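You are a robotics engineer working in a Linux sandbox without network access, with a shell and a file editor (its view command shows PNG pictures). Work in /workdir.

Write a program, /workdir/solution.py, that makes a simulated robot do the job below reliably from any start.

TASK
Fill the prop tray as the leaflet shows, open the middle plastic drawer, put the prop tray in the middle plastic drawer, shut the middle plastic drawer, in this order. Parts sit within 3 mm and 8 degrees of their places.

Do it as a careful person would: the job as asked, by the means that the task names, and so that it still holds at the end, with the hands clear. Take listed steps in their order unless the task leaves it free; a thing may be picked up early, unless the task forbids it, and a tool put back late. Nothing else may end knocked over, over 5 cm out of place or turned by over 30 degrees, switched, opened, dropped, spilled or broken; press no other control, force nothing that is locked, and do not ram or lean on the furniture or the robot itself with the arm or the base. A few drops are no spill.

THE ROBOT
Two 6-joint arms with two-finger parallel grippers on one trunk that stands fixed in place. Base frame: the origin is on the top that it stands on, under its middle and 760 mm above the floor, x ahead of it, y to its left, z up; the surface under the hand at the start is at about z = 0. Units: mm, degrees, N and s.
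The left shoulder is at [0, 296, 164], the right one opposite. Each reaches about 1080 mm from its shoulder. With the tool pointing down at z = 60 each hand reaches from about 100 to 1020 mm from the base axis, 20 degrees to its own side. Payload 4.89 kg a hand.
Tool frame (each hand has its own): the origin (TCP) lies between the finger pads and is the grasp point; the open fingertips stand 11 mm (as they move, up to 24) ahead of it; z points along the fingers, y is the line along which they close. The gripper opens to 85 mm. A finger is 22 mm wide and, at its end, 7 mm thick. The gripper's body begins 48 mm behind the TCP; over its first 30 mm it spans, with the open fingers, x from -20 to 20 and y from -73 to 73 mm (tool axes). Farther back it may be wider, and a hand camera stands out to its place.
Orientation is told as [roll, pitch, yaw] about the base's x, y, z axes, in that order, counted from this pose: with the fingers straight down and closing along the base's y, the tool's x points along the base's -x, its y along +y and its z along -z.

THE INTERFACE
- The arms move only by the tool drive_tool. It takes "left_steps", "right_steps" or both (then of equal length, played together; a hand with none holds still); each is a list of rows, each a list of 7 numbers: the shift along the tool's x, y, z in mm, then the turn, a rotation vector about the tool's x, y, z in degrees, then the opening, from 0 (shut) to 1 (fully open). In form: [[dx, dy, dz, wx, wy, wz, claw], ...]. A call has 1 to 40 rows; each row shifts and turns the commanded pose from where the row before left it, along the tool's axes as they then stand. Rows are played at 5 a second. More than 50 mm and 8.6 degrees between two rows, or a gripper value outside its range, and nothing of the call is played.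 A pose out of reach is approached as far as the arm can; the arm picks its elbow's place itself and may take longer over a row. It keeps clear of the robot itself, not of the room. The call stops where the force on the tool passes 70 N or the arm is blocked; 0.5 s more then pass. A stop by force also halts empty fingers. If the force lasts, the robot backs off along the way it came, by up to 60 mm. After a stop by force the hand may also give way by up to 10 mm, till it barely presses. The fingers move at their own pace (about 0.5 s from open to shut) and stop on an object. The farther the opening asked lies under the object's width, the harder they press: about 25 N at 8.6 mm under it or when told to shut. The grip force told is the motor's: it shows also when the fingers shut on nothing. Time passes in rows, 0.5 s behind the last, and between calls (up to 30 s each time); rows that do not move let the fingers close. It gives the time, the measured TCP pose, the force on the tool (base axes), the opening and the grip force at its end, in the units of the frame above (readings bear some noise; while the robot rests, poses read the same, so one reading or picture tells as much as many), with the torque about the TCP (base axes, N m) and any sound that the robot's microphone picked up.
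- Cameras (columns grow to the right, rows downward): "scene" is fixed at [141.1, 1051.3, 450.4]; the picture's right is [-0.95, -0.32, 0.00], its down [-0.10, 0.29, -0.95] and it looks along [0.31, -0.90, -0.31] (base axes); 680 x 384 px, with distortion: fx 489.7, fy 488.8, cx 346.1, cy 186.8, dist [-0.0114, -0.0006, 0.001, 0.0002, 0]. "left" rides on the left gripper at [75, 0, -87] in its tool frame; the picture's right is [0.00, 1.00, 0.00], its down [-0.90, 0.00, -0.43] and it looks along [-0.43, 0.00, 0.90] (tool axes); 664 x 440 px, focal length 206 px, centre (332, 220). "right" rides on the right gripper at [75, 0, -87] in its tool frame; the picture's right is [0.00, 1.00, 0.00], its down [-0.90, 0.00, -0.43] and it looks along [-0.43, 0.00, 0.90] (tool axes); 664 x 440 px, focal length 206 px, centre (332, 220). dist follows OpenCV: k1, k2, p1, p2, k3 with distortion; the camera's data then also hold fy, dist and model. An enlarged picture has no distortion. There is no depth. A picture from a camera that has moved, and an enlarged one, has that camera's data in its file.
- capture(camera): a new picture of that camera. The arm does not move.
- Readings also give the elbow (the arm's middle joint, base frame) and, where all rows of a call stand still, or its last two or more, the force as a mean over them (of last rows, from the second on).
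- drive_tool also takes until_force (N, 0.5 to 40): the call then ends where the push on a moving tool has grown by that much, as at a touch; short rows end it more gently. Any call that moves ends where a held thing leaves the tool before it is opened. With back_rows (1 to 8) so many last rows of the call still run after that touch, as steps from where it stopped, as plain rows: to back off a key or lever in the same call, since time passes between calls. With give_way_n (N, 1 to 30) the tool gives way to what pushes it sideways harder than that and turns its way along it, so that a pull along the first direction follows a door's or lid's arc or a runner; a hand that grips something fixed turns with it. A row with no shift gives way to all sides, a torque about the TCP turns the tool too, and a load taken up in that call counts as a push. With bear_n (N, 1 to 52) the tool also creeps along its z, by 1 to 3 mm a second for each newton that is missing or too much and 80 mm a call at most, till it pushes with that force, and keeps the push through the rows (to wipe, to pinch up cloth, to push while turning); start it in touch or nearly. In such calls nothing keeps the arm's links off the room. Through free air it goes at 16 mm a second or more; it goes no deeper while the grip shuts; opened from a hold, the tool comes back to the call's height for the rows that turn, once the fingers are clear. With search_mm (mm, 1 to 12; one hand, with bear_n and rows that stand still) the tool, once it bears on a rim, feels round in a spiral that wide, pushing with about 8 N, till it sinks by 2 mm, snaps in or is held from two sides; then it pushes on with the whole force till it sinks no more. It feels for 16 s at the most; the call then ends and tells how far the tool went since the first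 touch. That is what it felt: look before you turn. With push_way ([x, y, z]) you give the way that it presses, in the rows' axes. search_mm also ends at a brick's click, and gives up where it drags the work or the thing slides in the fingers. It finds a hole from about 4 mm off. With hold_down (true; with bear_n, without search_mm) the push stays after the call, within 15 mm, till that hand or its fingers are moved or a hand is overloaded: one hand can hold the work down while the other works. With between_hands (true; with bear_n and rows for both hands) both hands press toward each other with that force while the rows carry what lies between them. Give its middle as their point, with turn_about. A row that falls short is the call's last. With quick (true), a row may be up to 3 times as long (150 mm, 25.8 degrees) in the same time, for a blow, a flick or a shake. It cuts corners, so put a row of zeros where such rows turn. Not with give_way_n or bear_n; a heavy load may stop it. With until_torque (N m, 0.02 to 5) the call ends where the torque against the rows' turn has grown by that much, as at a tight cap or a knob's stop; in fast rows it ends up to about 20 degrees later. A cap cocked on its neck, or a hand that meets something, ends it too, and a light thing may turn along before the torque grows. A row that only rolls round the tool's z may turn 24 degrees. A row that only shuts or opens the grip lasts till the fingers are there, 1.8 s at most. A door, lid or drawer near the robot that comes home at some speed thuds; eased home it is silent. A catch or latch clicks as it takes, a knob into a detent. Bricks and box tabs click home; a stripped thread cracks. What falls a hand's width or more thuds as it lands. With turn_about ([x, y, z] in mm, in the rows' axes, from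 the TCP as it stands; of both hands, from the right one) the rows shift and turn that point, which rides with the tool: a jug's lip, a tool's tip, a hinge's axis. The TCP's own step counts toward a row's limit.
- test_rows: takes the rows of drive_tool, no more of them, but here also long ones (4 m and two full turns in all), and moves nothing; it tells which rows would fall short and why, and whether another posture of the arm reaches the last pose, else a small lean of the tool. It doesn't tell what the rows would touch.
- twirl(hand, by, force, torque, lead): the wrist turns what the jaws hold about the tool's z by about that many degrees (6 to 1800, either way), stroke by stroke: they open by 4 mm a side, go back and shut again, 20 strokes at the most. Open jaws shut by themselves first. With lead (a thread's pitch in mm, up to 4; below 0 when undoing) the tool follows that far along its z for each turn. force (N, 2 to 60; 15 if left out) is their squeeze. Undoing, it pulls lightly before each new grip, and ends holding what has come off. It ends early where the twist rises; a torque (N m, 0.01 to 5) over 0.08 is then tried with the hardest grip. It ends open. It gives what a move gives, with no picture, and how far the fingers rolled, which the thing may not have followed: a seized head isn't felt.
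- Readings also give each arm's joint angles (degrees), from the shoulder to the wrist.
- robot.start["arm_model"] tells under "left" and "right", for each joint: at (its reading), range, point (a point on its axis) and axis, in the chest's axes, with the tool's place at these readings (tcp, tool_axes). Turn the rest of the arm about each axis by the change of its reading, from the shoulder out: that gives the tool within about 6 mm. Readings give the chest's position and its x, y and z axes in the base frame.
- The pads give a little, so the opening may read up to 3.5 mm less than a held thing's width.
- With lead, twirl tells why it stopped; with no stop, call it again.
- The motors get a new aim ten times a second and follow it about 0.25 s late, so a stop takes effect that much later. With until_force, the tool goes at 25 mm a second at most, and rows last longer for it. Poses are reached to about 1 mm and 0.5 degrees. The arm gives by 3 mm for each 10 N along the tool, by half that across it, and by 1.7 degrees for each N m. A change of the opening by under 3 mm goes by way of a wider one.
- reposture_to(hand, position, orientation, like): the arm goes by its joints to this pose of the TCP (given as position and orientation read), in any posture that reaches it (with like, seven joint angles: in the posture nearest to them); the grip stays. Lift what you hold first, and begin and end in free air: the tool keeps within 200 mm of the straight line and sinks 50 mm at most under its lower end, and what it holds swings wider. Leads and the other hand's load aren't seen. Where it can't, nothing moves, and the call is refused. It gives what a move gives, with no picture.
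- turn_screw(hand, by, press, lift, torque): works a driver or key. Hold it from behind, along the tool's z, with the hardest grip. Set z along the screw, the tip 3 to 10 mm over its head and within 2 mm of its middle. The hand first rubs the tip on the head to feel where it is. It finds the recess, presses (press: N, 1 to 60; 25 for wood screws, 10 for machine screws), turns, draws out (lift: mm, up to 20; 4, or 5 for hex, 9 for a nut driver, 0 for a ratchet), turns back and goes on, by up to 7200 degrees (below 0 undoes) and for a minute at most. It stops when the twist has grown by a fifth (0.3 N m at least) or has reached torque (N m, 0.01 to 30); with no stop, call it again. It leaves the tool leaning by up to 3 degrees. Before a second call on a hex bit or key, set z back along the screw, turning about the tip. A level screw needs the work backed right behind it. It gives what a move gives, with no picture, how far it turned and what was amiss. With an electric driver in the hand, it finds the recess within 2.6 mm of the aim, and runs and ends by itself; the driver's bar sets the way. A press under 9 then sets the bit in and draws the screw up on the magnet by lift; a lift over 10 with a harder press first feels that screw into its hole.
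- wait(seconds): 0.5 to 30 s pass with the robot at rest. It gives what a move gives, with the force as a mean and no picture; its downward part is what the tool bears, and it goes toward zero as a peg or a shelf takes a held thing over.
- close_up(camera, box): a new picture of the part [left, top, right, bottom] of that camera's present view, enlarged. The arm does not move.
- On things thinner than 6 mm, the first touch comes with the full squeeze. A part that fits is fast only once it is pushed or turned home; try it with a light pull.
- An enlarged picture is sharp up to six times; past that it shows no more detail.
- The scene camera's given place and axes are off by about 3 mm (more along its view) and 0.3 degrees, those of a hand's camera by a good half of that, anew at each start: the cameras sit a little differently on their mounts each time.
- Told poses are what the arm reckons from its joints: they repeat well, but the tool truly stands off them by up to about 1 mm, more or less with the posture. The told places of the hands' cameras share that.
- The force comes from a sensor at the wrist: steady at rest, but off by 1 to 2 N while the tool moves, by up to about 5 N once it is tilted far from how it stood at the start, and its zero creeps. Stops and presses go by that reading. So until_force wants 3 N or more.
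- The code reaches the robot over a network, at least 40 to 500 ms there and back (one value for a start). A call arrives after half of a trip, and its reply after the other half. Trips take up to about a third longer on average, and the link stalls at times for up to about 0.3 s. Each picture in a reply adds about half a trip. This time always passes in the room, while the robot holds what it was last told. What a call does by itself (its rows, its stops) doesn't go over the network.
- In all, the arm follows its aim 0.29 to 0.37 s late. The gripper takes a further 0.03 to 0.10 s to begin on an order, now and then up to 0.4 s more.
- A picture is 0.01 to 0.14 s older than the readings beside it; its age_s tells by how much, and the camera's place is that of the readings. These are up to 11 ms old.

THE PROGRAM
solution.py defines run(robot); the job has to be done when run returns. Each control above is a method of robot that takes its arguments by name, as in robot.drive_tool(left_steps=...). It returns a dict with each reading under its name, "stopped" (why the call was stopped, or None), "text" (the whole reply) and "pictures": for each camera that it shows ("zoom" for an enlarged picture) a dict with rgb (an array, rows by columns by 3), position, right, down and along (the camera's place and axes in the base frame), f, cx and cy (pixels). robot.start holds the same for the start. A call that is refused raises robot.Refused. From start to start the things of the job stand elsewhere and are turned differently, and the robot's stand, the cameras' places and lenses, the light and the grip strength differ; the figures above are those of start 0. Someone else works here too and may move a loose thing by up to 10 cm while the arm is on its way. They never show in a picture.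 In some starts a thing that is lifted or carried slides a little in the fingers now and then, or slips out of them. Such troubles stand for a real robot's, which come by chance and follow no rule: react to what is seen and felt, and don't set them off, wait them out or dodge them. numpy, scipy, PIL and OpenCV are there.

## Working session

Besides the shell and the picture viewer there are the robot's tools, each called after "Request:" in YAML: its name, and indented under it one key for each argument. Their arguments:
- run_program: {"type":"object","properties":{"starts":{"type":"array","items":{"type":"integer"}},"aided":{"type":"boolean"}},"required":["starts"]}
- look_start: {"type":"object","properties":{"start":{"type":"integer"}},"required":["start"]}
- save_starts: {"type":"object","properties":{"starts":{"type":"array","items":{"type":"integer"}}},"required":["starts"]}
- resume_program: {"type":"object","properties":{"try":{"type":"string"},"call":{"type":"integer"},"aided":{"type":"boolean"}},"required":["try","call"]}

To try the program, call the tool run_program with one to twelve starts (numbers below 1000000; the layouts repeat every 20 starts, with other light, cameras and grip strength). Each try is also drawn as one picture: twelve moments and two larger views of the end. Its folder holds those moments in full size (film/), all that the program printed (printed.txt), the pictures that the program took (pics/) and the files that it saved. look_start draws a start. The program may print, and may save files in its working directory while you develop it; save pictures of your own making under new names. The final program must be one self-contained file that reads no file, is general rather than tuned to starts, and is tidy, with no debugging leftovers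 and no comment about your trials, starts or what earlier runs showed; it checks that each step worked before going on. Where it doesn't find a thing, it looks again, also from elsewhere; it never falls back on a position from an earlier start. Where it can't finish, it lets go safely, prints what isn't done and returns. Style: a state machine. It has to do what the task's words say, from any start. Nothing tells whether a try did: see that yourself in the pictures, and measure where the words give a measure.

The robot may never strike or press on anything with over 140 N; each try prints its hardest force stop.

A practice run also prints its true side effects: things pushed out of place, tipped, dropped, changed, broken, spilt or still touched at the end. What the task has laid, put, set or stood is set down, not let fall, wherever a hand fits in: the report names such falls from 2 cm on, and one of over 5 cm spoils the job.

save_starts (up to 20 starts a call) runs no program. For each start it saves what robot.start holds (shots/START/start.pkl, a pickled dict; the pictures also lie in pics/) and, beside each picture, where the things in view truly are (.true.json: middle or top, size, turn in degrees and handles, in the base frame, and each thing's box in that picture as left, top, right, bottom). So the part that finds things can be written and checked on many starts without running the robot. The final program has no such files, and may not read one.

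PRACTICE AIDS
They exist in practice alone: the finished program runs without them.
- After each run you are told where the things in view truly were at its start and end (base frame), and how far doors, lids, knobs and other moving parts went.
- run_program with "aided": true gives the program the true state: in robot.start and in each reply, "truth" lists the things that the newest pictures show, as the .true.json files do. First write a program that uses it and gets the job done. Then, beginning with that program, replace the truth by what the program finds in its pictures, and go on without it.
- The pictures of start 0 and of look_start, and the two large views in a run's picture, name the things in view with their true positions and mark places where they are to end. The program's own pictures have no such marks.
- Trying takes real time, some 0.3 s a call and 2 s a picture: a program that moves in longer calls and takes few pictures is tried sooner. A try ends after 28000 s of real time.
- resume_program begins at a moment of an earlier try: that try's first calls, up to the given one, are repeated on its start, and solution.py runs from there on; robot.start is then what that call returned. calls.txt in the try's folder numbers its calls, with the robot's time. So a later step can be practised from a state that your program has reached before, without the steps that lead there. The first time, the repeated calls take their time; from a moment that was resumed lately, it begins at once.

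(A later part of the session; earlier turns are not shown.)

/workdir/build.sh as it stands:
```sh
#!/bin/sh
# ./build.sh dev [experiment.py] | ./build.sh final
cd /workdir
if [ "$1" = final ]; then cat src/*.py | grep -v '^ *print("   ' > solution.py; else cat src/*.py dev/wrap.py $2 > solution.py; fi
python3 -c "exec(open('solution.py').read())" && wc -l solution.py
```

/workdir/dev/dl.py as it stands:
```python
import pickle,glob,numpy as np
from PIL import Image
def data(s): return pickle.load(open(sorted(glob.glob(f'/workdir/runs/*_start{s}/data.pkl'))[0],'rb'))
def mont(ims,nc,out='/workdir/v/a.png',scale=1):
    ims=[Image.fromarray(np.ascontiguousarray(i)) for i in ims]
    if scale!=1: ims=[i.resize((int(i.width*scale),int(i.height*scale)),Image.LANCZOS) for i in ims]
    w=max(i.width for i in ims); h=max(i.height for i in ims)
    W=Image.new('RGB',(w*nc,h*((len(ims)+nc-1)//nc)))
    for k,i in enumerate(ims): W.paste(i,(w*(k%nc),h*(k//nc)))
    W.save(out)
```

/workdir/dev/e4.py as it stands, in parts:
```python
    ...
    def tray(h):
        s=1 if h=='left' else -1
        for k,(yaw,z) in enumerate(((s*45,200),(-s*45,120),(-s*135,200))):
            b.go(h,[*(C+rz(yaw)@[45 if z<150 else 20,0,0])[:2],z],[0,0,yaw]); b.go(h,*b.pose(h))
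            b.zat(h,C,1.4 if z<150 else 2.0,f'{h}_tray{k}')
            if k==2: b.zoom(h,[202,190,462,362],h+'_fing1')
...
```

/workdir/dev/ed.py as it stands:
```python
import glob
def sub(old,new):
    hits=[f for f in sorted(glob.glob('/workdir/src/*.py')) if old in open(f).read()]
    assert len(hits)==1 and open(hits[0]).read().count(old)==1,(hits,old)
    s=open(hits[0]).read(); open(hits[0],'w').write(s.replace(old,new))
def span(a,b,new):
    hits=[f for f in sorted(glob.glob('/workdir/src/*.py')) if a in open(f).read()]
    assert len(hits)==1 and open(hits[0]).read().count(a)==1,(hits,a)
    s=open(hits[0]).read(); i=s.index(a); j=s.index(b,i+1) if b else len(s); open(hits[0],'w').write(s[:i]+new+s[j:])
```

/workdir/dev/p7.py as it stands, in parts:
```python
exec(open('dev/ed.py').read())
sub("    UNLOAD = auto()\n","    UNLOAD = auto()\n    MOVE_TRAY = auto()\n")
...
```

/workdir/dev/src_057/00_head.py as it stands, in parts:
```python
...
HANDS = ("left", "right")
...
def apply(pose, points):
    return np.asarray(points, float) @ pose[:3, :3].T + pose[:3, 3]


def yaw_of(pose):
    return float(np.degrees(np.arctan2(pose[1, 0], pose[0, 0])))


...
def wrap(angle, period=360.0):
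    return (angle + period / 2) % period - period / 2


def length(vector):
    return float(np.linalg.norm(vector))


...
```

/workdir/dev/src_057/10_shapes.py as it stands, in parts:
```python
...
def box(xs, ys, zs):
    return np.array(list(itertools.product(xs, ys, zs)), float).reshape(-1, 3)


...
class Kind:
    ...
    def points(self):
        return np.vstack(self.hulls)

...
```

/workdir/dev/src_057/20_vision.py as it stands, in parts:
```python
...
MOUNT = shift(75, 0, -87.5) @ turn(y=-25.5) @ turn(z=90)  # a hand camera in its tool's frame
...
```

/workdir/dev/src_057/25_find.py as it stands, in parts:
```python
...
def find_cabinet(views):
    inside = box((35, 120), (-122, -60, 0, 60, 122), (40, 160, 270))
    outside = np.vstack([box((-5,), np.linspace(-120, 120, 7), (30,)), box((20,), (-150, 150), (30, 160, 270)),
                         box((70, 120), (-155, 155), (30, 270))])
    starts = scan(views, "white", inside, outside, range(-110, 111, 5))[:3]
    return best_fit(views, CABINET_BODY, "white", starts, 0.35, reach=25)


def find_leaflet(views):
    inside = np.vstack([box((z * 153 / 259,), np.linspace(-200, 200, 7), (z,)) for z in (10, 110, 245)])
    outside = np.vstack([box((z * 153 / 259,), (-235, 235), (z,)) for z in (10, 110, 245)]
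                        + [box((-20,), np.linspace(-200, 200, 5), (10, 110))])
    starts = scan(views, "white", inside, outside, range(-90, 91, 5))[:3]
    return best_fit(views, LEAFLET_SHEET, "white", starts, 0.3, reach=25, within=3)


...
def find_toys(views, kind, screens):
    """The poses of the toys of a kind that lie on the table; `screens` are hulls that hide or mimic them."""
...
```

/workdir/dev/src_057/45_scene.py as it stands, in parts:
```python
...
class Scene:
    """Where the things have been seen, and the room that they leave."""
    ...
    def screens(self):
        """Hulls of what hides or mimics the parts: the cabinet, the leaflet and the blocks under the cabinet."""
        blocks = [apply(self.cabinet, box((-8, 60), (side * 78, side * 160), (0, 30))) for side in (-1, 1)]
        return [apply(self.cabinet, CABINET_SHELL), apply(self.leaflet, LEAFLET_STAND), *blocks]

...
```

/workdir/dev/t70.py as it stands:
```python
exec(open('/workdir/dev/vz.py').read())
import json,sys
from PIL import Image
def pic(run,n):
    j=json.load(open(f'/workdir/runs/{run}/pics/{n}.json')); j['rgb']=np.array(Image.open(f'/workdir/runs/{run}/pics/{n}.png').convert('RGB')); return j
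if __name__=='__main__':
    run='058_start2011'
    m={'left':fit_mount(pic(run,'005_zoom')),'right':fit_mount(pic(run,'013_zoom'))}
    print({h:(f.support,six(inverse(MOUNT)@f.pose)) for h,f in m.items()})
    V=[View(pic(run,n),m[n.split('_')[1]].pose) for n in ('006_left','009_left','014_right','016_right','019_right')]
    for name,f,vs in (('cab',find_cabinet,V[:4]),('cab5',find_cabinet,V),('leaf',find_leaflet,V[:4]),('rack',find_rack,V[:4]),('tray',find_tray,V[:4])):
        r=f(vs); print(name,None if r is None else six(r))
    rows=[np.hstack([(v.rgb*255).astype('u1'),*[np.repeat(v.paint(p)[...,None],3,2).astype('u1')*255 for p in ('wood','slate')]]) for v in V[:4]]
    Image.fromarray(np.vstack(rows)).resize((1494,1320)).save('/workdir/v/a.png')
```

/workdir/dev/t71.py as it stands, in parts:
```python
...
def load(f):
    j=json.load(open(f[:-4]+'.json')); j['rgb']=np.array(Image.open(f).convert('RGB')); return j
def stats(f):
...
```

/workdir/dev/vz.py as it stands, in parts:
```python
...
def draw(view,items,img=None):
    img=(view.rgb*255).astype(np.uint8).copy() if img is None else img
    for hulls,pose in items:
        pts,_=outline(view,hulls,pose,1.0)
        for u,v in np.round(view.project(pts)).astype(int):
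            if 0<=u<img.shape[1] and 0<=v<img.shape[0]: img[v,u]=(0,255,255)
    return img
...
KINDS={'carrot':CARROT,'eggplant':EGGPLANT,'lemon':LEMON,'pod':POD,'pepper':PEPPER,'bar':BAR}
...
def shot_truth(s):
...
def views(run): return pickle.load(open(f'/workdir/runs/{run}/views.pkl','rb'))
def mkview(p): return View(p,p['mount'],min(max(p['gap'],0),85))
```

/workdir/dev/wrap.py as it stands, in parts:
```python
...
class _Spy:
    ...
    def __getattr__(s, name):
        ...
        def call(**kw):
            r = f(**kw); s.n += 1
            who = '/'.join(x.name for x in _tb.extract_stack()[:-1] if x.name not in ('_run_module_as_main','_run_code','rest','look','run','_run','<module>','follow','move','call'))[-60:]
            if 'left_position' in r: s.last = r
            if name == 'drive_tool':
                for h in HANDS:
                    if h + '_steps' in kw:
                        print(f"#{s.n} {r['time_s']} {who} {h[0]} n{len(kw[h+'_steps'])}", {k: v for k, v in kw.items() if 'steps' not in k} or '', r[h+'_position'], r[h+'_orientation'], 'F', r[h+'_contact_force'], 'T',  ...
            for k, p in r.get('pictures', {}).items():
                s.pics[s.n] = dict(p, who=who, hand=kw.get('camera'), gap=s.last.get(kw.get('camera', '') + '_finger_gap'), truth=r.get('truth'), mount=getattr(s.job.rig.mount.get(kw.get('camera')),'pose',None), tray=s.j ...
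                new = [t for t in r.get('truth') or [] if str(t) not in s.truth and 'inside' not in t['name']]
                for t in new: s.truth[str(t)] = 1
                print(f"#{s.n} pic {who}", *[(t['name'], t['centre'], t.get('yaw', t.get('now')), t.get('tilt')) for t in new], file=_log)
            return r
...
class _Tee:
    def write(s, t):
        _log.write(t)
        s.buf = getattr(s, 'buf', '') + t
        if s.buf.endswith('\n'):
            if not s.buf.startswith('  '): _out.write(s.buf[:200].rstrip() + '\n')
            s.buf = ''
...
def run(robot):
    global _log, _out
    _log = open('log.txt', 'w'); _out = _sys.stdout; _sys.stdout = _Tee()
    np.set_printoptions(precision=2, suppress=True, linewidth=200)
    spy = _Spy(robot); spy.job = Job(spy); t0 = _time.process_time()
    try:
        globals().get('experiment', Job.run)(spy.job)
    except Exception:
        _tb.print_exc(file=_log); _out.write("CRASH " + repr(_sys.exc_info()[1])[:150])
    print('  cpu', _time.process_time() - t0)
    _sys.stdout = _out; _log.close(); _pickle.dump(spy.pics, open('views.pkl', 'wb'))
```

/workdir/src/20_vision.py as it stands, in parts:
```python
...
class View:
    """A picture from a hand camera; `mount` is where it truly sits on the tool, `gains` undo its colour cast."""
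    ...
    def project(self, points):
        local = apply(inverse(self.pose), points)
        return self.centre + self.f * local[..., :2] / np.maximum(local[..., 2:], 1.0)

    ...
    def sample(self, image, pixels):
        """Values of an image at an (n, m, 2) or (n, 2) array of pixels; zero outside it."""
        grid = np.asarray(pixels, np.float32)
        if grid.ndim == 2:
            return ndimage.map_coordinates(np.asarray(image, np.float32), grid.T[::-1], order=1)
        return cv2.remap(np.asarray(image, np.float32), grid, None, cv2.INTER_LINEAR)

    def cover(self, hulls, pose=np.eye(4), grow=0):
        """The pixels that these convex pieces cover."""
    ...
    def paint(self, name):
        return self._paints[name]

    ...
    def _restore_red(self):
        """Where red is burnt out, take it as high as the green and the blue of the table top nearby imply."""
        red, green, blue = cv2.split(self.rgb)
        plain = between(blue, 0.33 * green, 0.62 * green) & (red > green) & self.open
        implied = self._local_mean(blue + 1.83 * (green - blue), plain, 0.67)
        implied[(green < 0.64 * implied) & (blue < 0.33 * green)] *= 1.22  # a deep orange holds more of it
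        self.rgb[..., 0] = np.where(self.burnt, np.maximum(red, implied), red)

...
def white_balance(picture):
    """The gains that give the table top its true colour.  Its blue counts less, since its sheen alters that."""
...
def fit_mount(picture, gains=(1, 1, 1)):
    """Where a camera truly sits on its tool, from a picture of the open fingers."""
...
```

```bash
cd /workdir && cat > dev/t75.py <<'EOF'
# survey regression on the recorded pictures of every start: python3 dev/t75.py old|new [starts]
exec(open('/workdir/dev/t70.py').read().split("if __name__")[0])
import glob,os,re
old=sys.argv[1]=='old'
if old: exec(open('/workdir/dev/src_057/20_vision.py').read())
R={}
for d in sorted(glob.glob('runs/*_start*')):
    if int(d[5:8])<17: continue
    ns=sorted(os.path.basename(f)[:-4] for f in glob.glob(d+'/pics/*.png') if '000_' not in os.path.basename(f))[:6]
    if [n.split('_')[1] for n in ns]==['zoom','left','left','zoom','right','right'] and os.path.exists(d+'/pics/000_left.png'): R[int(d.split('start')[1])]=(d[5:],ns)
tot=0
for s,(run,ns) in sorted(R.items()):
    if sys.argv[2:] and str(s) not in sys.argv[2:]: continue
    V=[]
    for h,part in (('left',ns[:3]),('right',ns[3:])):
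        g=() if old else (white_balance(pic(run,'000_'+h)),)
        m=fit_mount(pic(run,part[0]),*g).pose; V+=[View(pic(run,n),m,85,*g) for n in part[1:]]
    sc=Scene(); sc.cabinet,sc.leaflet,sc.rack,sc.tray=(f(V) for f in (find_cabinet,find_leaflet,find_rack,find_tray)); tot+=1
    if any(x is None for x in (sc.cabinet,sc.leaflet,sc.rack,sc.tray)): print(s,'FAIL'); continue
    T=shot_truth(s); o=[]; scr=[*sc.screens(), apply(sc.tray, box((-106, 106), (-88, 88), (0, 45)))]
    t=[t for t in T if t['name']=='prop tray'][0]
    if length(sc.tray[:2,3]-t['centre'][:2])>5 or abs(wrap(yaw_of(sc.tray)-t['yaw']))>3: o.append('TRAY')
    for n,k in KINDS.items():
        F=find_toys(V,k,scr); C=[np.array(t['centre'][:2]) for t in T if n in t['name']]
        o+=[f'+{n}{i}{np.round(p[:2,3]).astype(int)}' for i,p in enumerate(F) if all(length(p[:2,3]-c)>20 for c in C)]
        o+=[f'-{n}{c.astype(int)}' for c in C if all(length(p[:2,3]-c)>20 for p in F)]
    if o: print(s,s%20,*o,flush=True)
print(tot)
EOF
export OMP_NUM_THREADS=1 OPENBLAS_NUM_THREADS=1; (timeout 570 python3 dev/t75.py old > /tmp/a.txt 2>&1 &  timeout 570 python3 dev/t75.py new > /tmp/b.txt 2>&1; wait); cat /tmp/a.txt; echo ====; cat /tmp/b.txt
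```

```text
21 1 +pod2[ 643 -198]
22 2 +carrot2[ 665 -190] +pod1[ 252 -421]
26 6 +lemon2[ 706 -553]
32 12 +pod2[ 659 -203] -bar[ 649 -392]
33 13 +lemon2[ 625 -659]
42 2 -carrot[ 256 -271] +pod1[ 251 -419]
43 3 +pod2[ 480 -509]
52 12 +pod2[ 464 -566]
62 2 +pod1[ 252 -417]
72 12 +pod2[ 666 -206]
81 1 +pod2[ 642 -198]
82 2 +carrot2[ 642 -155] +pod1[ 251 -419]
85 5 +bar1[101 799]
87 7 +lemon2[ 714 -565]
1003 3 +pod2[ 481 -508]
2001 1 +pod2[ 644 -193]
2002 2 +carrot2[ 679 -173] +pod1[ 253 -418]
2003 3 +pod2[ 480 -507]
2011 FAIL
2012 12 +pod2[ 645 -198] +bar0[ 642 -411] -bar[ 649 -392]
2013 13 +lemon2[ 626 -664]
88
====
21 1 +pod2[ 643 -198]
22 2 +carrot2[ 665 -194] +pod1[ 252 -421] +bar1[ 72 784]
23 3 +pod2[ 485 -512]
26 6 +lemon2[ 706 -552]
32 12 +pod2[ 643 -197] -bar[ 649 -392]
33 13 +lemon2[ 627 -662]
42 2 +carrot2[ 683 -177] +pod1[ 251 -419]
43 3 +pod2[ 480 -509]
52 12 +lemon1[ 471 -591] -lemon[ 472 -570] +pod2[ 464 -566]
62 2 +carrot2[ 84 490] +carrot3[ 684 -170] +pod1[ 252 -417]
67 7 +bar1[112 817]
72 12 +pod2[ 645 -195] -bar[ 649 -392]
81 1 +pod2[ 642 -198]
82 2 +carrot2[ 666 -198] +pod1[ 251 -419]
87 7 +lemon2[ 714 -566]
1003 3 +pod2[ 481 -508]
2001 1 +pod2[ 644 -193]
2002 2 +carrot2[ 670 -192] +pod1[ 253 -418]
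2003 3 +pod2[ 481 -508]
2012 12 +pod2[ 645 -198] -bar[ 649 -392]
2013 13 +lemon2[ 626 -664]
88
```

```bash
cd /workdir && cat > dev/t76.py <<'EOF'
src=open('/workdir/dev/t75.py').read()
exec(src.split("tot=0")[0])
ims=[]
for s,n,xy in ((21,'pod',(643,-198)),(62,'carrot',(684,-170)),(62,'carrot',(84,490)),(22,'carrot',(665,-194)),(22,'pod',(252,-421)),(22,'bar',(72,784)),(43,'pod',(480,-509)),(26,'lemon',(706,-552)),(33,'lemon',(627,-662)),(52,'pod',(464,-566))):
    run,ns=R[s]; V=[]
    for h,part in (('left',ns[:3]),('right',ns[3:])):
        g=white_balance(pic(run,'000_'+h)); m=fit_mount(pic(run,part[0]),g).pose; V+=[View(pic(run,q),m,85,g) for q in part[1:]]
    sc=Scene(); sc.cabinet,sc.leaflet=find_cabinet(V),find_leaflet(V); k=KINDS[n]
    F=find_toys(V,k,sc.screens()); P=min(F,key=lambda p:length(p[:2,3]-xy)); row=[]
    print(s,n,[(np.round(p[:2,3]),[round(float(v.sample(v.paint(k.paint),v.project(apply(p,.6*k.points+.4*k.points.mean(0)))).mean()),2) if v.sample(v.open&~v.cover(sc.screens()),v.project(apply(p,k.points))).min()>.99 else None for v in V]) for p in F])
    for v in V:
        u,w=np.clip(v.project(P[:3,3]),-500,1500).astype(int); row.append(np.array(Image.fromarray(draw(v,[(k.hulls,P)],(np.clip(v.rgb,0,1)*255).astype('u1'))).crop((u-40,w-40,u+40,w+40)).resize((140,140))))
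    ims.append(np.vstack(row))
Image.fromarray(np.hstack(ims)).save('v/a.png')
EOF
python3 dev/t76.py new
```

```text
21 pod [(array([283.,  81.]), [0.0, None, 1.0, None]), (array([ 473., -628.]), [None, None, None, 1.0]), (array([ 643., -198.]), [None, 0.49, 0.0, 0.0])]
62 carrot [(array([ 256., -269.]), [1.0, None, 0.89, None]), (array([295., 235.]), [0.9, None, 0.88, None]), (array([ 84., 490.]), [None, None, None, None]), (array([ 684., -170.]), [None, 0.48, 0.21, 0.13])]
62 carrot [(array([ 256., -269.]), [1.0, None, 0.89, None]), (array([295., 235.]), [0.9, None, 0.88, None]), (array([ 84., 490.]), [None, None, None, None]), (array([ 684., -170.]), [None, 0.48, 0.21, 0.13])]
22 carrot [(array([295., 235.]), [0.9, None, 0.91, None]), (array([ 255., -273.]), [1.0, None, 0.9, None]), (array([ 665., -194.]), [None, None, None, None])]
22 pod [(array([406., 297.]), [1.0, 1.0, 0.99, 1.0]), (array([ 252., -421.]), [None, None, 1.0, None])]
22 bar [(array([564.,  71.]), [1.0, 1.0, 0.98, 1.0]), (array([ 72., 784.]), [None, None, None, None])]
43 pod [(array([436., 284.]), [1.0, 1.0, 1.0, 1.0]), (array([ 609., -222.]), [1.0, 1.0, 1.0, 1.0]), (array([ 480., -509.]), [0.41, None, 0.97, 0.0])]
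26 lemon [(array([ 375., -397.]), [0.97, None, 0.81, 0.68]), (array([329., 294.]), [0.93, None, 0.55, None]), (array([ 706., -552.]), [None, None, None, None])]
33 lemon [(array([ 357., -453.]), [None, None, 1.0, 1.0]), (array([374., 498.]), [1.0, 1.0, None, None]), (array([ 627., -662.]), [None, None, None, None])]
52 pod [(array([418., 129.]), [1.0, 0.0, 1.0, 1.0]), (array([ 340., -481.]), [None, None, 1.0, 1.0]), (array([ 464., -566.]), [None, None, 0.92, 0.56])]
```

View /workdir/v/a.png

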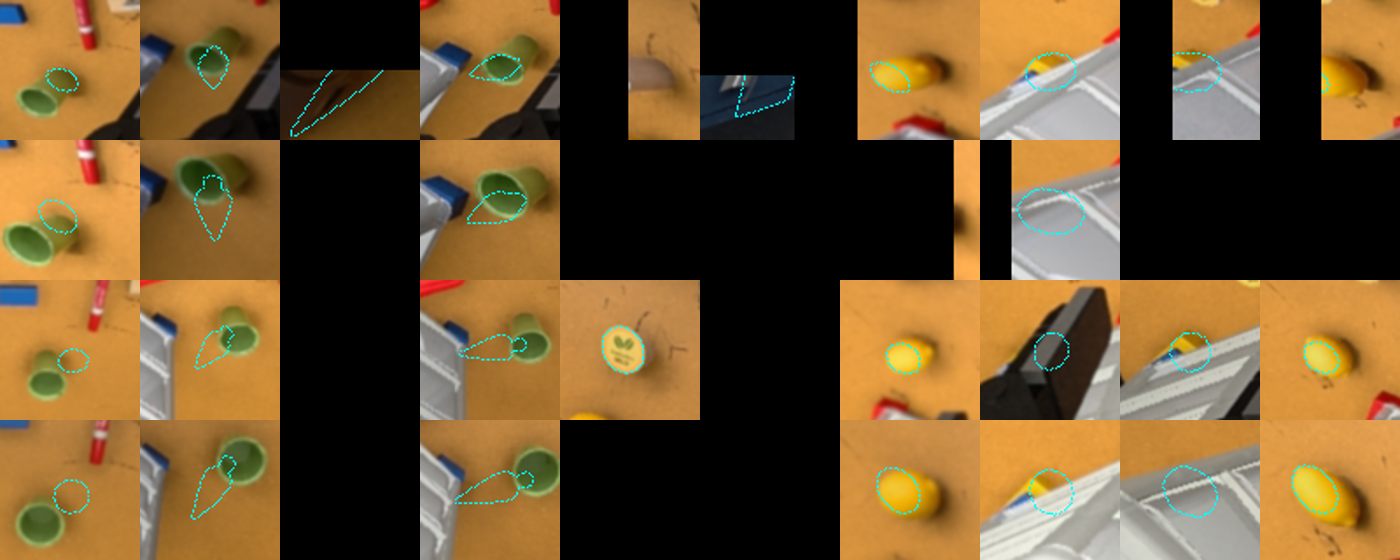

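Request:
save_starts:
  starts: [4000,4001,4002,4003,4004,4005,4006,4007,4008,4009,4010,4011,4012,4013,4014,4015,4016,4017,4018,4019]

```text
shots/4000: start.pkl, pics/000_scene.true.json, pics/000_right.true.json, pics/000_left.true.json
shots/4001: start.pkl, pics/000_scene.true.json, pics/000_right.true.json, pics/000_left.true.json
shots/4002: start.pkl, pics/000_scene.true.json, pics/000_right.true.json, pics/000_left.true.json
shots/4003: start.pkl, pics/000_scene.true.json, pics/000_right.true.json, pics/000_left.true.json
shots/4004: start.pkl, pics/000_scene.true.json, pics/000_right.true.json, pics/000_left.true.json
shots/4005: start.pkl, pics/000_scene.true.json, pics/000_right.true.json, pics/000_left.true.json
shots/4006: start.pkl, pics/000_scene.true.json, pics/000_right.true.json, pics/000_left.true.json
shots/4007: start.pkl, pics/000_scene.true.json, pics/000_right.true.json, pics/000_left.true.json
shots/4008: start.pkl, pics/000_scene.true.json, pics/000_right.true.json, pics/000_left.true.json
shots/4009: start.pkl, pics/000_scene.true.json, pics/000_right.true.json, pics/000_left.true.json
shots/4010: start.pkl, pics/000_scene.true.json, pics/000_right.true.json, pics/000_left.true.json
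shots/4011: start.pkl, pics/000_scene.true.json, pics/000_right.true.json, pics/000_left.true.json
shots/4012: start.pkl, pics/000_scene.true.json, pics/000_right.true.json, pics/000_left.true.json
shots/4013: start.pkl, pics/000_scene.true.json, pics/000_right.true.json, pics/000_left.true.json
shots/4014: start.pkl, pics/000_scene.true.json, pics/000_right.true.json, pics/000_left.true.json
shots/4015: start.pkl, pics/000_scene.true.json, pics/000_right.true.json, pics/000_left.true.json
shots/4016: start.pkl, pics/000_scene.true.json, pics/000_right.true.json, pics/000_left.true.json
shots/4017: start.pkl, pics/000_scene.true.json, pics/000_right.true.json, pics/000_left.true.json
shots/4018: start.pkl, pics/000_scene.true.json, pics/000_right.true.json, pics/000_left.true.json
shots/4019: start.pkl, pics/000_scene.true.json, pics/000_right.true.json, pics/000_left.true.json
```

Request:
save_starts:
  starts: [4020,4021,4022,4023,4024,4025,4026,4027,4028,4029,4030,4031,4032,4033,4034,4035,4036,4037,4038,4039]

```text
shots/4020: start.pkl, pics/000_scene.true.json, pics/000_right.true.json, pics/000_left.true.json
shots/4021: start.pkl, pics/000_scene.true.json, pics/000_right.true.json, pics/000_left.true.json
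shots/4022: start.pkl, pics/000_scene.true.json, pics/000_right.true.json, pics/000_left.true.json
shots/4023: start.pkl, pics/000_scene.true.json, pics/000_right.true.json, pics/000_left.true.json
shots/4024: start.pkl, pics/000_scene.true.json, pics/000_right.true.json, pics/000_left.true.json
shots/4025: start.pkl, pics/000_scene.true.json, pics/000_right.true.json, pics/000_left.true.json
shots/4026: start.pkl, pics/000_scene.true.json, pics/000_right.true.json, pics/000_left.true.json
shots/4027: start.pkl, pics/000_scene.true.json, pics/000_right.true.json, pics/000_left.true.json
shots/4028: start.pkl, pics/000_scene.true.json, pics/000_right.true.json, pics/000_left.true.json
shots/4029: start.pkl, pics/000_scene.true.json, pics/000_right.true.json, pics/000_left.true.json
shots/4030: start.pkl, pics/000_scene.true.json, pics/000_right.true.json, pics/000_left.true.json
shots/4031: start.pkl, pics/000_scene.true.json, pics/000_right.true.json, pics/000_left.true.json
shots/4032: start.pkl, pics/000_scene.true.json, pics/000_right.true.json, pics/000_left.true.json
shots/4033: start.pkl, pics/000_scene.true.json, pics/000_right.true.json, pics/000_left.true.json
shots/4034: start.pkl, pics/000_scene.true.json, pics/000_right.true.json, pics/000_left.true.json
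shots/4035: start.pkl, pics/000_scene.true.json, pics/000_right.true.json, pics/000_left.true.json
shots/4036: start.pkl, pics/000_scene.true.json, pics/000_right.true.json, pics/000_left.true.json
shots/4037: start.pkl, pics/000_scene.true.json, pics/000_right.true.json, pics/000_left.true.json
shots/4038: start.pkl, pics/000_scene.true.json, pics/000_right.true.json, pics/000_left.true.json
shots/4039: start.pkl, pics/000_scene.true.json, pics/000_right.true.json, pics/000_left.true.json
```

Request:
save_starts:
  starts: [4040,4041,4042,4043,4044,4045,4046,4047,4048,4049,4050,4051,4052,4053,4054,4055,4056,4057,4058,4059]

```text
shots/4040: start.pkl, pics/000_scene.true.json, pics/000_right.true.json, pics/000_left.true.json
shots/4041: start.pkl, pics/000_scene.true.json, pics/000_right.true.json, pics/000_left.true.json
shots/4042: start.pkl, pics/000_scene.true.json, pics/000_right.true.json, pics/000_left.true.json
shots/4043: start.pkl, pics/000_scene.true.json, pics/000_right.true.json, pics/000_left.true.json
shots/4044: start.pkl, pics/000_scene.true.json, pics/000_right.true.json, pics/000_left.true.json
shots/4045: start.pkl, pics/000_scene.true.json, pics/000_right.true.json, pics/000_left.true.json
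shots/4046: start.pkl, pics/000_scene.true.json, pics/000_right.true.json, pics/000_left.true.json
shots/4047: start.pkl, pics/000_scene.true.json, pics/000_right.true.json, pics/000_left.true.json
shots/4048: start.pkl, pics/000_scene.true.json, pics/000_right.true.json, pics/000_left.true.json
shots/4049: start.pkl, pics/000_scene.true.json, pics/000_right.true.json, pics/000_left.true.json
shots/4050: start.pkl, pics/000_scene.true.json, pics/000_right.true.json, pics/000_left.true.json
shots/4051: start.pkl, pics/000_scene.true.json, pics/000_right.true.json, pics/000_left.true.json
shots/4052: start.pkl, pics/000_scene.true.json, pics/000_right.true.json, pics/000_left.true.json
shots/4053: start.pkl, pics/000_scene.true.json, pics/000_right.true.json, pics/000_left.true.json
shots/4054: start.pkl, pics/000_scene.true.json, pics/000_right.true.json, pics/000_left.true.json
shots/4055: start.pkl, pics/000_scene.true.json, pics/000_right.true.json, pics/000_left.true.json
shots/4056: start.pkl, pics/000_scene.true.json, pics/000_right.true.json, pics/000_left.true.json
shots/4057: start.pkl, pics/000_scene.true.json, pics/000_right.true.json, pics/000_left.true.json
shots/4058: start.pkl, pics/000_scene.true.json, pics/000_right.true.json, pics/000_left.true.json
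shots/4059: start.pkl, pics/000_scene.true.json, pics/000_right.true.json, pics/000_left.true.json
```

Request:
save_starts:
  starts: [4060,4061,4062,4063,4064,4065,4066,4067,4068,4069,4070,4071,4072,4073,4074,4075,4076,4077,4078,4079]

```text
shots/4060: start.pkl, pics/000_scene.true.json, pics/000_right.true.json, pics/000_left.true.json
shots/4061: start.pkl, pics/000_scene.true.json, pics/000_right.true.json, pics/000_left.true.json
shots/4062: start.pkl, pics/000_scene.true.json, pics/000_right.true.json, pics/000_left.true.json
shots/4063: start.pkl, pics/000_scene.true.json, pics/000_right.true.json, pics/000_left.true.json
shots/4064: start.pkl, pics/000_scene.true.json, pics/000_right.true.json, pics/000_left.true.json
shots/4065: start.pkl, pics/000_scene.true.json, pics/000_right.true.json, pics/000_left.true.json
shots/4066: start.pkl, pics/000_scene.true.json, pics/000_right.true.json, pics/000_left.true.json
shots/4067: start.pkl, pics/000_scene.true.json, pics/000_right.true.json, pics/000_left.true.json
shots/4068: start.pkl, pics/000_scene.true.json, pics/000_right.true.json, pics/000_left.true.json
shots/4069: start.pkl, pics/000_scene.true.json, pics/000_right.true.json, pics/000_left.true.json
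shots/4070: start.pkl, pics/000_scene.true.json, pics/000_right.true.json, pics/000_left.true.json
shots/4071: start.pkl, pics/000_scene.true.json, pics/000_right.true.json, pics/000_left.true.json
shots/4072: start.pkl, pics/000_scene.true.json, pics/000_right.true.json, pics/000_left.true.json
shots/4073: start.pkl, pics/000_scene.true.json, pics/000_right.true.json, pics/000_left.true.json
shots/4074: start.pkl, pics/000_scene.true.json, pics/000_right.true.json, pics/000_left.true.json
shots/4075: start.pkl, pics/000_scene.true.json, pics/000_right.true.json, pics/000_left.true.json
shots/4076: start.pkl, pics/000_scene.true.json, pics/000_right.true.json, pics/000_left.true.json
shots/4077: start.pkl, pics/000_scene.true.json, pics/000_right.true.json, pics/000_left.true.json
shots/4078: start.pkl, pics/000_scene.true.json, pics/000_right.true.json, pics/000_left.true.json
shots/4079: start.pkl, pics/000_scene.true.json, pics/000_right.true.json, pics/000_left.true.json
```

Request:
save_starts:
  starts: [4080,4081,4082,4083,4084,4085,4086,4087,4088,4089,4090,4091,4092,4093,4094,4095,4096,4097,4098,4099]

```text
shots/4080: start.pkl, pics/000_scene.true.json, pics/000_right.true.json, pics/000_left.true.json
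shots/4081: start.pkl, pics/000_scene.true.json, pics/000_right.true.json, pics/000_left.true.json
shots/4082: start.pkl, pics/000_scene.true.json, pics/000_right.true.json, pics/000_left.true.json
shots/4083: start.pkl, pics/000_scene.true.json, pics/000_right.true.json, pics/000_left.true.json
shots/4084: start.pkl, pics/000_scene.true.json, pics/000_right.true.json, pics/000_left.true.json
shots/4085: start.pkl, pics/000_scene.true.json, pics/000_right.true.json, pics/000_left.true.json
shots/4086: start.pkl, pics/000_scene.true.json, pics/000_right.true.json, pics/000_left.true.json
shots/4087: start.pkl, pics/000_scene.true.json, pics/000_right.true.json, pics/000_left.true.json
shots/4088: start.pkl, pics/000_scene.true.json, pics/000_right.true.json, pics/000_left.true.json
shots/4089: start.pkl, pics/000_scene.true.json, pics/000_right.true.json, pics/000_left.true.json
shots/4090: start.pkl, pics/000_scene.true.json, pics/000_right.true.json, pics/000_left.true.json
shots/4091: start.pkl, pics/000_scene.true.json, pics/000_right.true.json, pics/000_left.true.json
shots/4092: start.pkl, pics/000_scene.true.json, pics/000_right.true.json, pics/000_left.true.json
shots/4093: start.pkl, pics/000_scene.true.json, pics/000_right.true.json, pics/000_left.true.json
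shots/4094: start.pkl, pics/000_scene.true.json, pics/000_right.true.json, pics/000_left.true.json
shots/4095: start.pkl, pics/000_scene.true.json, pics/000_right.true.json, pics/000_left.true.json
shots/4096: start.pkl, pics/000_scene.true.json, pics/000_right.true.json, pics/000_left.true.json
shots/4097: start.pkl, pics/000_scene.true.json, pics/000_right.true.json, pics/000_left.true.json
shots/4098: start.pkl, pics/000_scene.true.json, pics/000_right.true.json, pics/000_left.true.json
shots/4099: start.pkl, pics/000_scene.true.json, pics/000_right.true.json, pics/000_left.true.json
```

Request:
save_starts:
  starts: [4100,4101,4102,4103,4104,4105,4106,4107,4108,4109,4110,4111,4112,4113,4114,4115,4116,4117,4118,4119]

```text
shots/4100: start.pkl, pics/000_scene.true.json, pics/000_right.true.json, pics/000_left.true.json
shots/4101: start.pkl, pics/000_scene.true.json, pics/000_right.true.json, pics/000_left.true.json
shots/4102: start.pkl, pics/000_scene.true.json, pics/000_right.true.json, pics/000_left.true.json
shots/4103: start.pkl, pics/000_scene.true.json, pics/000_right.true.json, pics/000_left.true.json
shots/4104: start.pkl, pics/000_scene.true.json, pics/000_right.true.json, pics/000_left.true.json
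shots/4105: start.pkl, pics/000_scene.true.json, pics/000_right.true.json, pics/000_left.true.json
shots/4106: start.pkl, pics/000_scene.true.json, pics/000_right.true.json, pics/000_left.true.json
shots/4107: start.pkl, pics/000_scene.true.json, pics/000_right.true.json, pics/000_left.true.json
shots/4108: start.pkl, pics/000_scene.true.json, pics/000_right.true.json, pics/000_left.true.json
shots/4109: start.pkl, pics/000_scene.true.json, pics/000_right.true.json, pics/000_left.true.json
shots/4110: start.pkl, pics/000_scene.true.json, pics/000_right.true.json, pics/000_left.true.json
shots/4111: start.pkl, pics/000_scene.true.json, pics/000_right.true.json, pics/000_left.true.json
shots/4112: start.pkl, pics/000_scene.true.json, pics/000_right.true.json, pics/000_left.true.json
shots/4113: start.pkl, pics/000_scene.true.json, pics/000_right.true.json, pics/000_left.true.json
shots/4114: start.pkl, pics/000_scene.true.json, pics/000_right.true.json, pics/000_left.true.json
shots/4115: start.pkl, pics/000_scene.true.json, pics/000_right.true.json, pics/000_left.true.json
shots/4116: start.pkl, pics/000_scene.true.json, pics/000_right.true.json, pics/000_left.true.json
shots/4117: start.pkl, pics/000_scene.true.json, pics/000_right.true.json, pics/000_left.true.json
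shots/4118: start.pkl, pics/000_scene.true.json, pics/000_right.true.json, pics/000_left.true.json
shots/4119: start.pkl, pics/000_scene.true.json, pics/000_right.true.json, pics/000_left.true.json
```

Request:
save_starts:
  starts: [4120,4121,4122,4123,4124,4125,4126,4127,4128,4129,4130,4131,4132,4133,4134,4135,4136,4137,4138,4139]

```text
shots/4120: start.pkl, pics/000_scene.true.json, pics/000_right.true.json, pics/000_left.true.json
shots/4121: start.pkl, pics/000_scene.true.json, pics/000_right.true.json, pics/000_left.true.json
shots/4122: start.pkl, pics/000_scene.true.json, pics/000_right.true.json, pics/000_left.true.json
shots/4123: start.pkl, pics/000_scene.true.json, pics/000_right.true.json, pics/000_left.true.json
shots/4124: start.pkl, pics/000_scene.true.json, pics/000_right.true.json, pics/000_left.true.json
shots/4125: start.pkl, pics/000_scene.true.json, pics/000_right.true.json, pics/000_left.true.json
shots/4126: start.pkl, pics/000_scene.true.json, pics/000_right.true.json, pics/000_left.true.json
shots/4127: start.pkl, pics/000_scene.true.json, pics/000_right.true.json, pics/000_left.true.json
shots/4128: start.pkl, pics/000_scene.true.json, pics/000_right.true.json, pics/000_left.true.json
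shots/4129: start.pkl, pics/000_scene.true.json, pics/000_right.true.json, pics/000_left.true.json
shots/4130: start.pkl, pics/000_scene.true.json, pics/000_right.true.json, pics/000_left.true.json
shots/4131: start.pkl, pics/000_scene.true.json, pics/000_right.true.json, pics/000_left.true.json
shots/4132: start.pkl, pics/000_scene.true.json, pics/000_right.true.json, pics/000_left.true.json
shots/4133: start.pkl, pics/000_scene.true.json, pics/000_right.true.json, pics/000_left.true.json
shots/4134: start.pkl, pics/000_scene.true.json, pics/000_right.true.json, pics/000_left.true.json
shots/4135: start.pkl, pics/000_scene.true.json, pics/000_right.true.json, pics/000_left.true.json
shots/4136: start.pkl, pics/000_scene.true.json, pics/000_right.true.json, pics/000_left.true.json
shots/4137: start.pkl, pics/000_scene.true.json, pics/000_right.true.json, pics/000_left.true.json
shots/4138: start.pkl, pics/000_scene.true.json, pics/000_right.true.json, pics/000_left.true.json
shots/4139: start.pkl, pics/000_scene.true.json, pics/000_right.true.json, pics/000_left.true.json
```

Request:
save_starts:
  starts: [4140,4141,4142,4143,4144,4145,4146,4147,4148,4149,4150,4151,4152,4153,4154,4155,4156,4157,4158,4159]

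```text
shots/4140: start.pkl, pics/000_scene.true.json, pics/000_right.true.json, pics/000_left.true.json
shots/4141: start.pkl, pics/000_scene.true.json, pics/000_right.true.json, pics/000_left.true.json
shots/4142: start.pkl, pics/000_scene.true.json, pics/000_right.true.json, pics/000_left.true.json
shots/4143: start.pkl, pics/000_scene.true.json, pics/000_right.true.json, pics/000_left.true.json
shots/4144: start.pkl, pics/000_scene.true.json, pics/000_right.true.json, pics/000_left.true.json
shots/4145: start.pkl, pics/000_scene.true.json, pics/000_right.true.json, pics/000_left.true.json
shots/4146: start.pkl, pics/000_scene.true.json, pics/000_right.true.json, pics/000_left.true.json
shots/4147: start.pkl, pics/000_scene.true.json, pics/000_right.true.json, pics/000_left.true.json
shots/4148: start.pkl, pics/000_scene.true.json, pics/000_right.true.json, pics/000_left.true.json
shots/4149: start.pkl, pics/000_scene.true.json, pics/000_right.true.json, pics/000_left.true.json
shots/4150: start.pkl, pics/000_scene.true.json, pics/000_right.true.json, pics/000_left.true.json
shots/4151: start.pkl, pics/000_scene.true.json, pics/000_right.true.json, pics/000_left.true.json
shots/4152: start.pkl, pics/000_scene.true.json, pics/000_right.true.json, pics/000_left.true.json
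shots/4153: start.pkl, pics/000_scene.true.json, pics/000_right.true.json, pics/000_left.true.json
shots/4154: start.pkl, pics/000_scene.true.json, pics/000_right.true.json, pics/000_left.true.json
shots/4155: start.pkl, pics/000_scene.true.json, pics/000_right.true.json, pics/000_left.true.json
shots/4156: start.pkl, pics/000_scene.true.json, pics/000_right.true.json, pics/000_left.true.json
shots/4157: start.pkl, pics/000_scene.true.json, pics/000_right.true.json, pics/000_left.true.json
shots/4158: start.pkl, pics/000_scene.true.json, pics/000_right.true.json, pics/000_left.true.json
shots/4159: start.pkl, pics/000_scene.true.json, pics/000_right.true.json, pics/000_left.true.json
```

```bash
cd /workdir
cat > dev/t77.py <<'EOF'
exec(open('/workdir/dev/t71.py').read().rsplit("if __name__",1)[0])
K,A=[],[]
for d in sorted(glob.glob('shots/[34]???')):
    for h in HANDS:
        f=f'{d}/pics/000_{h}.png'; p=load(f); g=white_balance(p); st=stats(f); m=fit_mount(p,g)
        a=np.asarray(p['rgb'],np.float32)[...,0]; gr=lambda s:np.hypot(*np.gradient(cv2.GaussianBlur(a,(0,0),s)))
        sharp=np.percentile(gr(.5),99.5)/np.percentile(gr(2.5),99.5)
        K.append((int(d[6:]),h[0])); A.append([np.log(g[0]),np.log(g[2]),st[2],st[7]/st[2],sharp,*(m.pose-MOUNT)[:3,3],m.support,p['f']])
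A=np.array(A)
for c,n in enumerate('gR gB level noise sharp mx my mz msup f'.split()):
    o=np.argsort(A[:,c]); print(n,'%.2f+-%.3f'%(A[:,c].mean(),A[:,c].std()),*['%d%s:%.2f'%(*K[i],A[i,c]) for i in [*o[:4],*o[-4:]]])
EOF
python3 dev/t77.py
```

```text
gR 0.00+-0.034 4037l:-0.11 4129l:-0.09 4026r:-0.09 4044r:-0.09 4064l:0.10 4002r:0.11 4017l:0.12 4147l:0.13
gB 0.00+-0.058 4033r:-0.13 4130r:-0.12 4041r:-0.12 4103r:-0.11 4044l:0.16 3240l:0.16 4090l:0.17 4057l:0.20
level 0.73+-0.093 4044l:0.55 4084l:0.55 4150l:0.55 4132l:0.55 4019r:0.98 4047r:0.99 4154r:0.99 4017l:1.33
noise 2.09+-0.568 4017l:0.92 4046l:0.95 4086r:0.96 3280l:1.03 4024r:3.26 4027l:3.32 4086l:3.33 4092r:3.43
sharp 2.61+-0.367 4136r:1.92 4086r:1.94 4041r:1.96 4158r:1.97 4097l:3.52 4150l:3.54 4130l:3.70 4086l:3.71
mx -0.37+-1.285 4057l:-4.45 4141l:-3.62 4133r:-3.55 4089r:-3.34 4008l:2.52 4105l:2.86 4110l:3.11 4126l:3.27
my 0.08+-1.025 4052r:-2.87 4154r:-2.63 4038r:-2.57 4120r:-2.21 4109r:2.42 4021l:2.44 4133r:2.49 4035l:2.67
mz 0.89+-1.838 4017r:-5.52 4130l:-4.02 4030r:-3.97 4128l:-3.93 4001r:5.18 4105r:5.23 4057l:5.36 4019l:5.57
msup 0.91+-0.090 4112r:0.50 4017r:0.51 4120r:0.53 4045r:0.61 3360r:1.00 4001r:1.00 4003l:1.00 3020l:1.00
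f 206.00+-0.000 3000l:206.00 3000r:206.00 3020l:206.00 3020r:206.00 4158l:206.00 4158r:206.00 4159l:206.00 4159r:206.00
```

```bash
cd /workdir && cat > dev/t78.py <<'EOF'
exec(open('/workdir/dev/t71.py').read().rsplit("if __name__",1)[0])
rows=[]
COL={'table':(60,40,20),'wood':(200,170,120),'white':(255,255,255),'slate':(90,100,110),'lid':(180,255,150),'yellow':(255,255,0),'carrot':(255,120,0),'red':(255,0,0),'blue':(0,120,255),'violet':(140,0,255)}
def classes(v):
    o=np.zeros((*v.shape,3),'u1')
    for n,c in COL.items(): o[v.paint(n)&v.open]=c
    return o
if __name__=='__main__':
  for f in sys.argv[1:]:
    p=load(f); g=white_balance(p); v=View(p,gains=g); print(g)
    rows.append(np.hstack([p['rgb'],(np.clip(v.rgb/max(1,np.percentile(v.rgb,99.5)),0,1)*255).astype('u1'),classes(v)])[:350])
  a=np.vstack(rows); Image.fromarray(a).resize((1494,a.shape[0]*3//4)).save('v/a.png')
EOF
python3 dev/t78.py shots/4017/pics/000_left.png shots/4154/pics/000_right.png shots/4086/pics/000_left.png
```

```text
[1.13 1.   1.02]
[0.97 1.   0.94]
[1.   1.   1.04]
```

View /workdir/v/a.png

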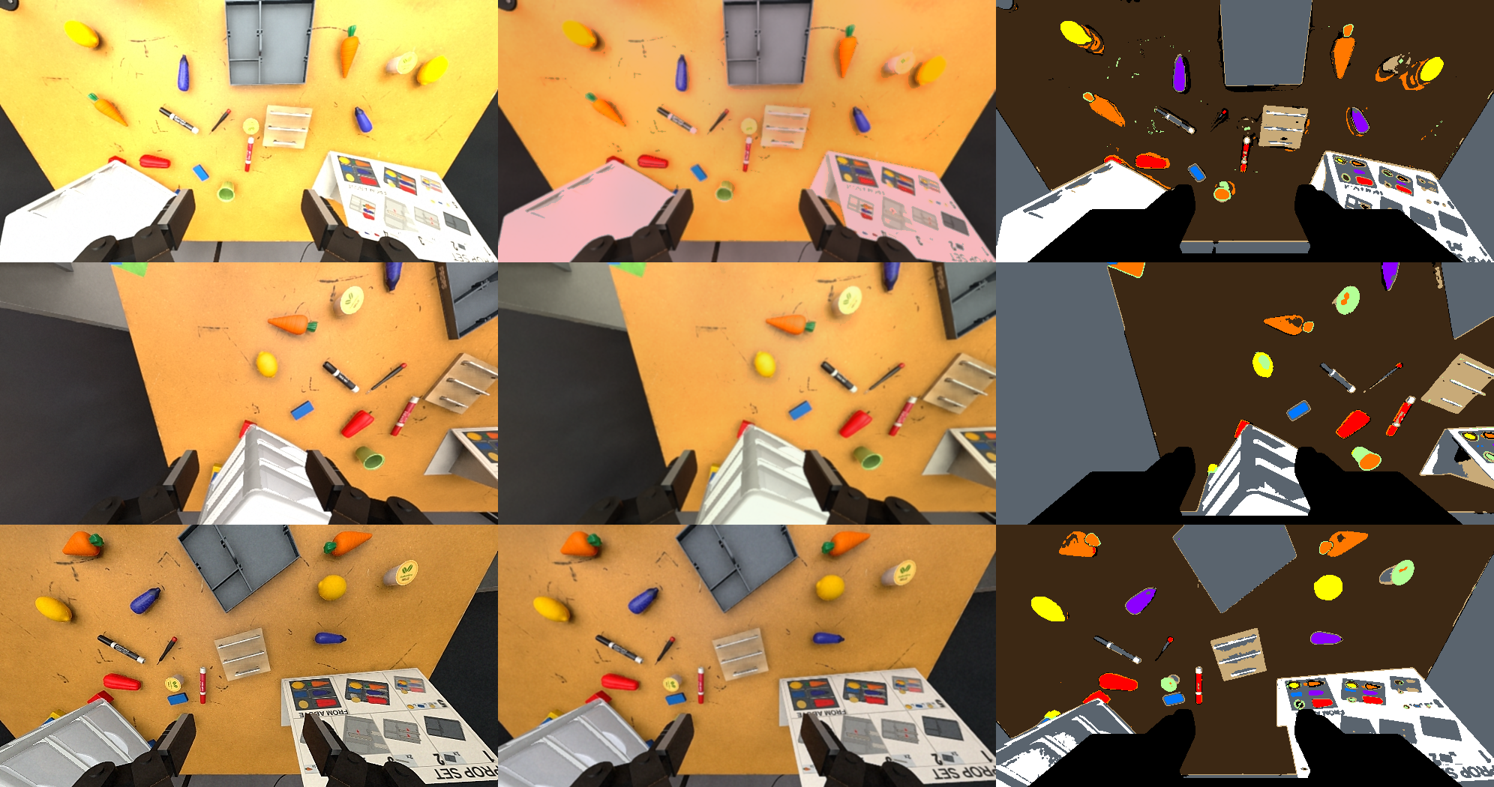

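```bash
cd /workdir && python3 - <<'EOF'
exec(open('dev/ed.py').read())
sub("np.where(self.burnt, np.maximum(red, implied), red)","np.where(self.burnt & (blue < 0.85 * green), np.maximum(red, implied), red)")
s=open('dev/wrap.py').read()
s=s.replace("tray=s.job.scene.tray, cabinet","gains=s.job.rig.gains.get(kw.get('camera')), tray=s.job.scene.tray, cabinet")
s=s.replace("    spy = _Spy(robot);","    if not all(h in robot.start.get('pictures', {}) for h in HANDS): robot.start['pictures'] = {h: robot.capture(camera=h)['pictures'][h] for h in HANDS}\n    spy = _Spy(robot);")
open('dev/wrap.py','w').write(s)
s=open('dev/vz.py').read().replace("min(max(p['gap'],0),85))","min(max(p['gap'],0),85),p.get('gains',(1,1,1)))"); open('dev/vz.py','w').write(s)
EOF
./build.sh dev
```

```text
2178 solution.py
```

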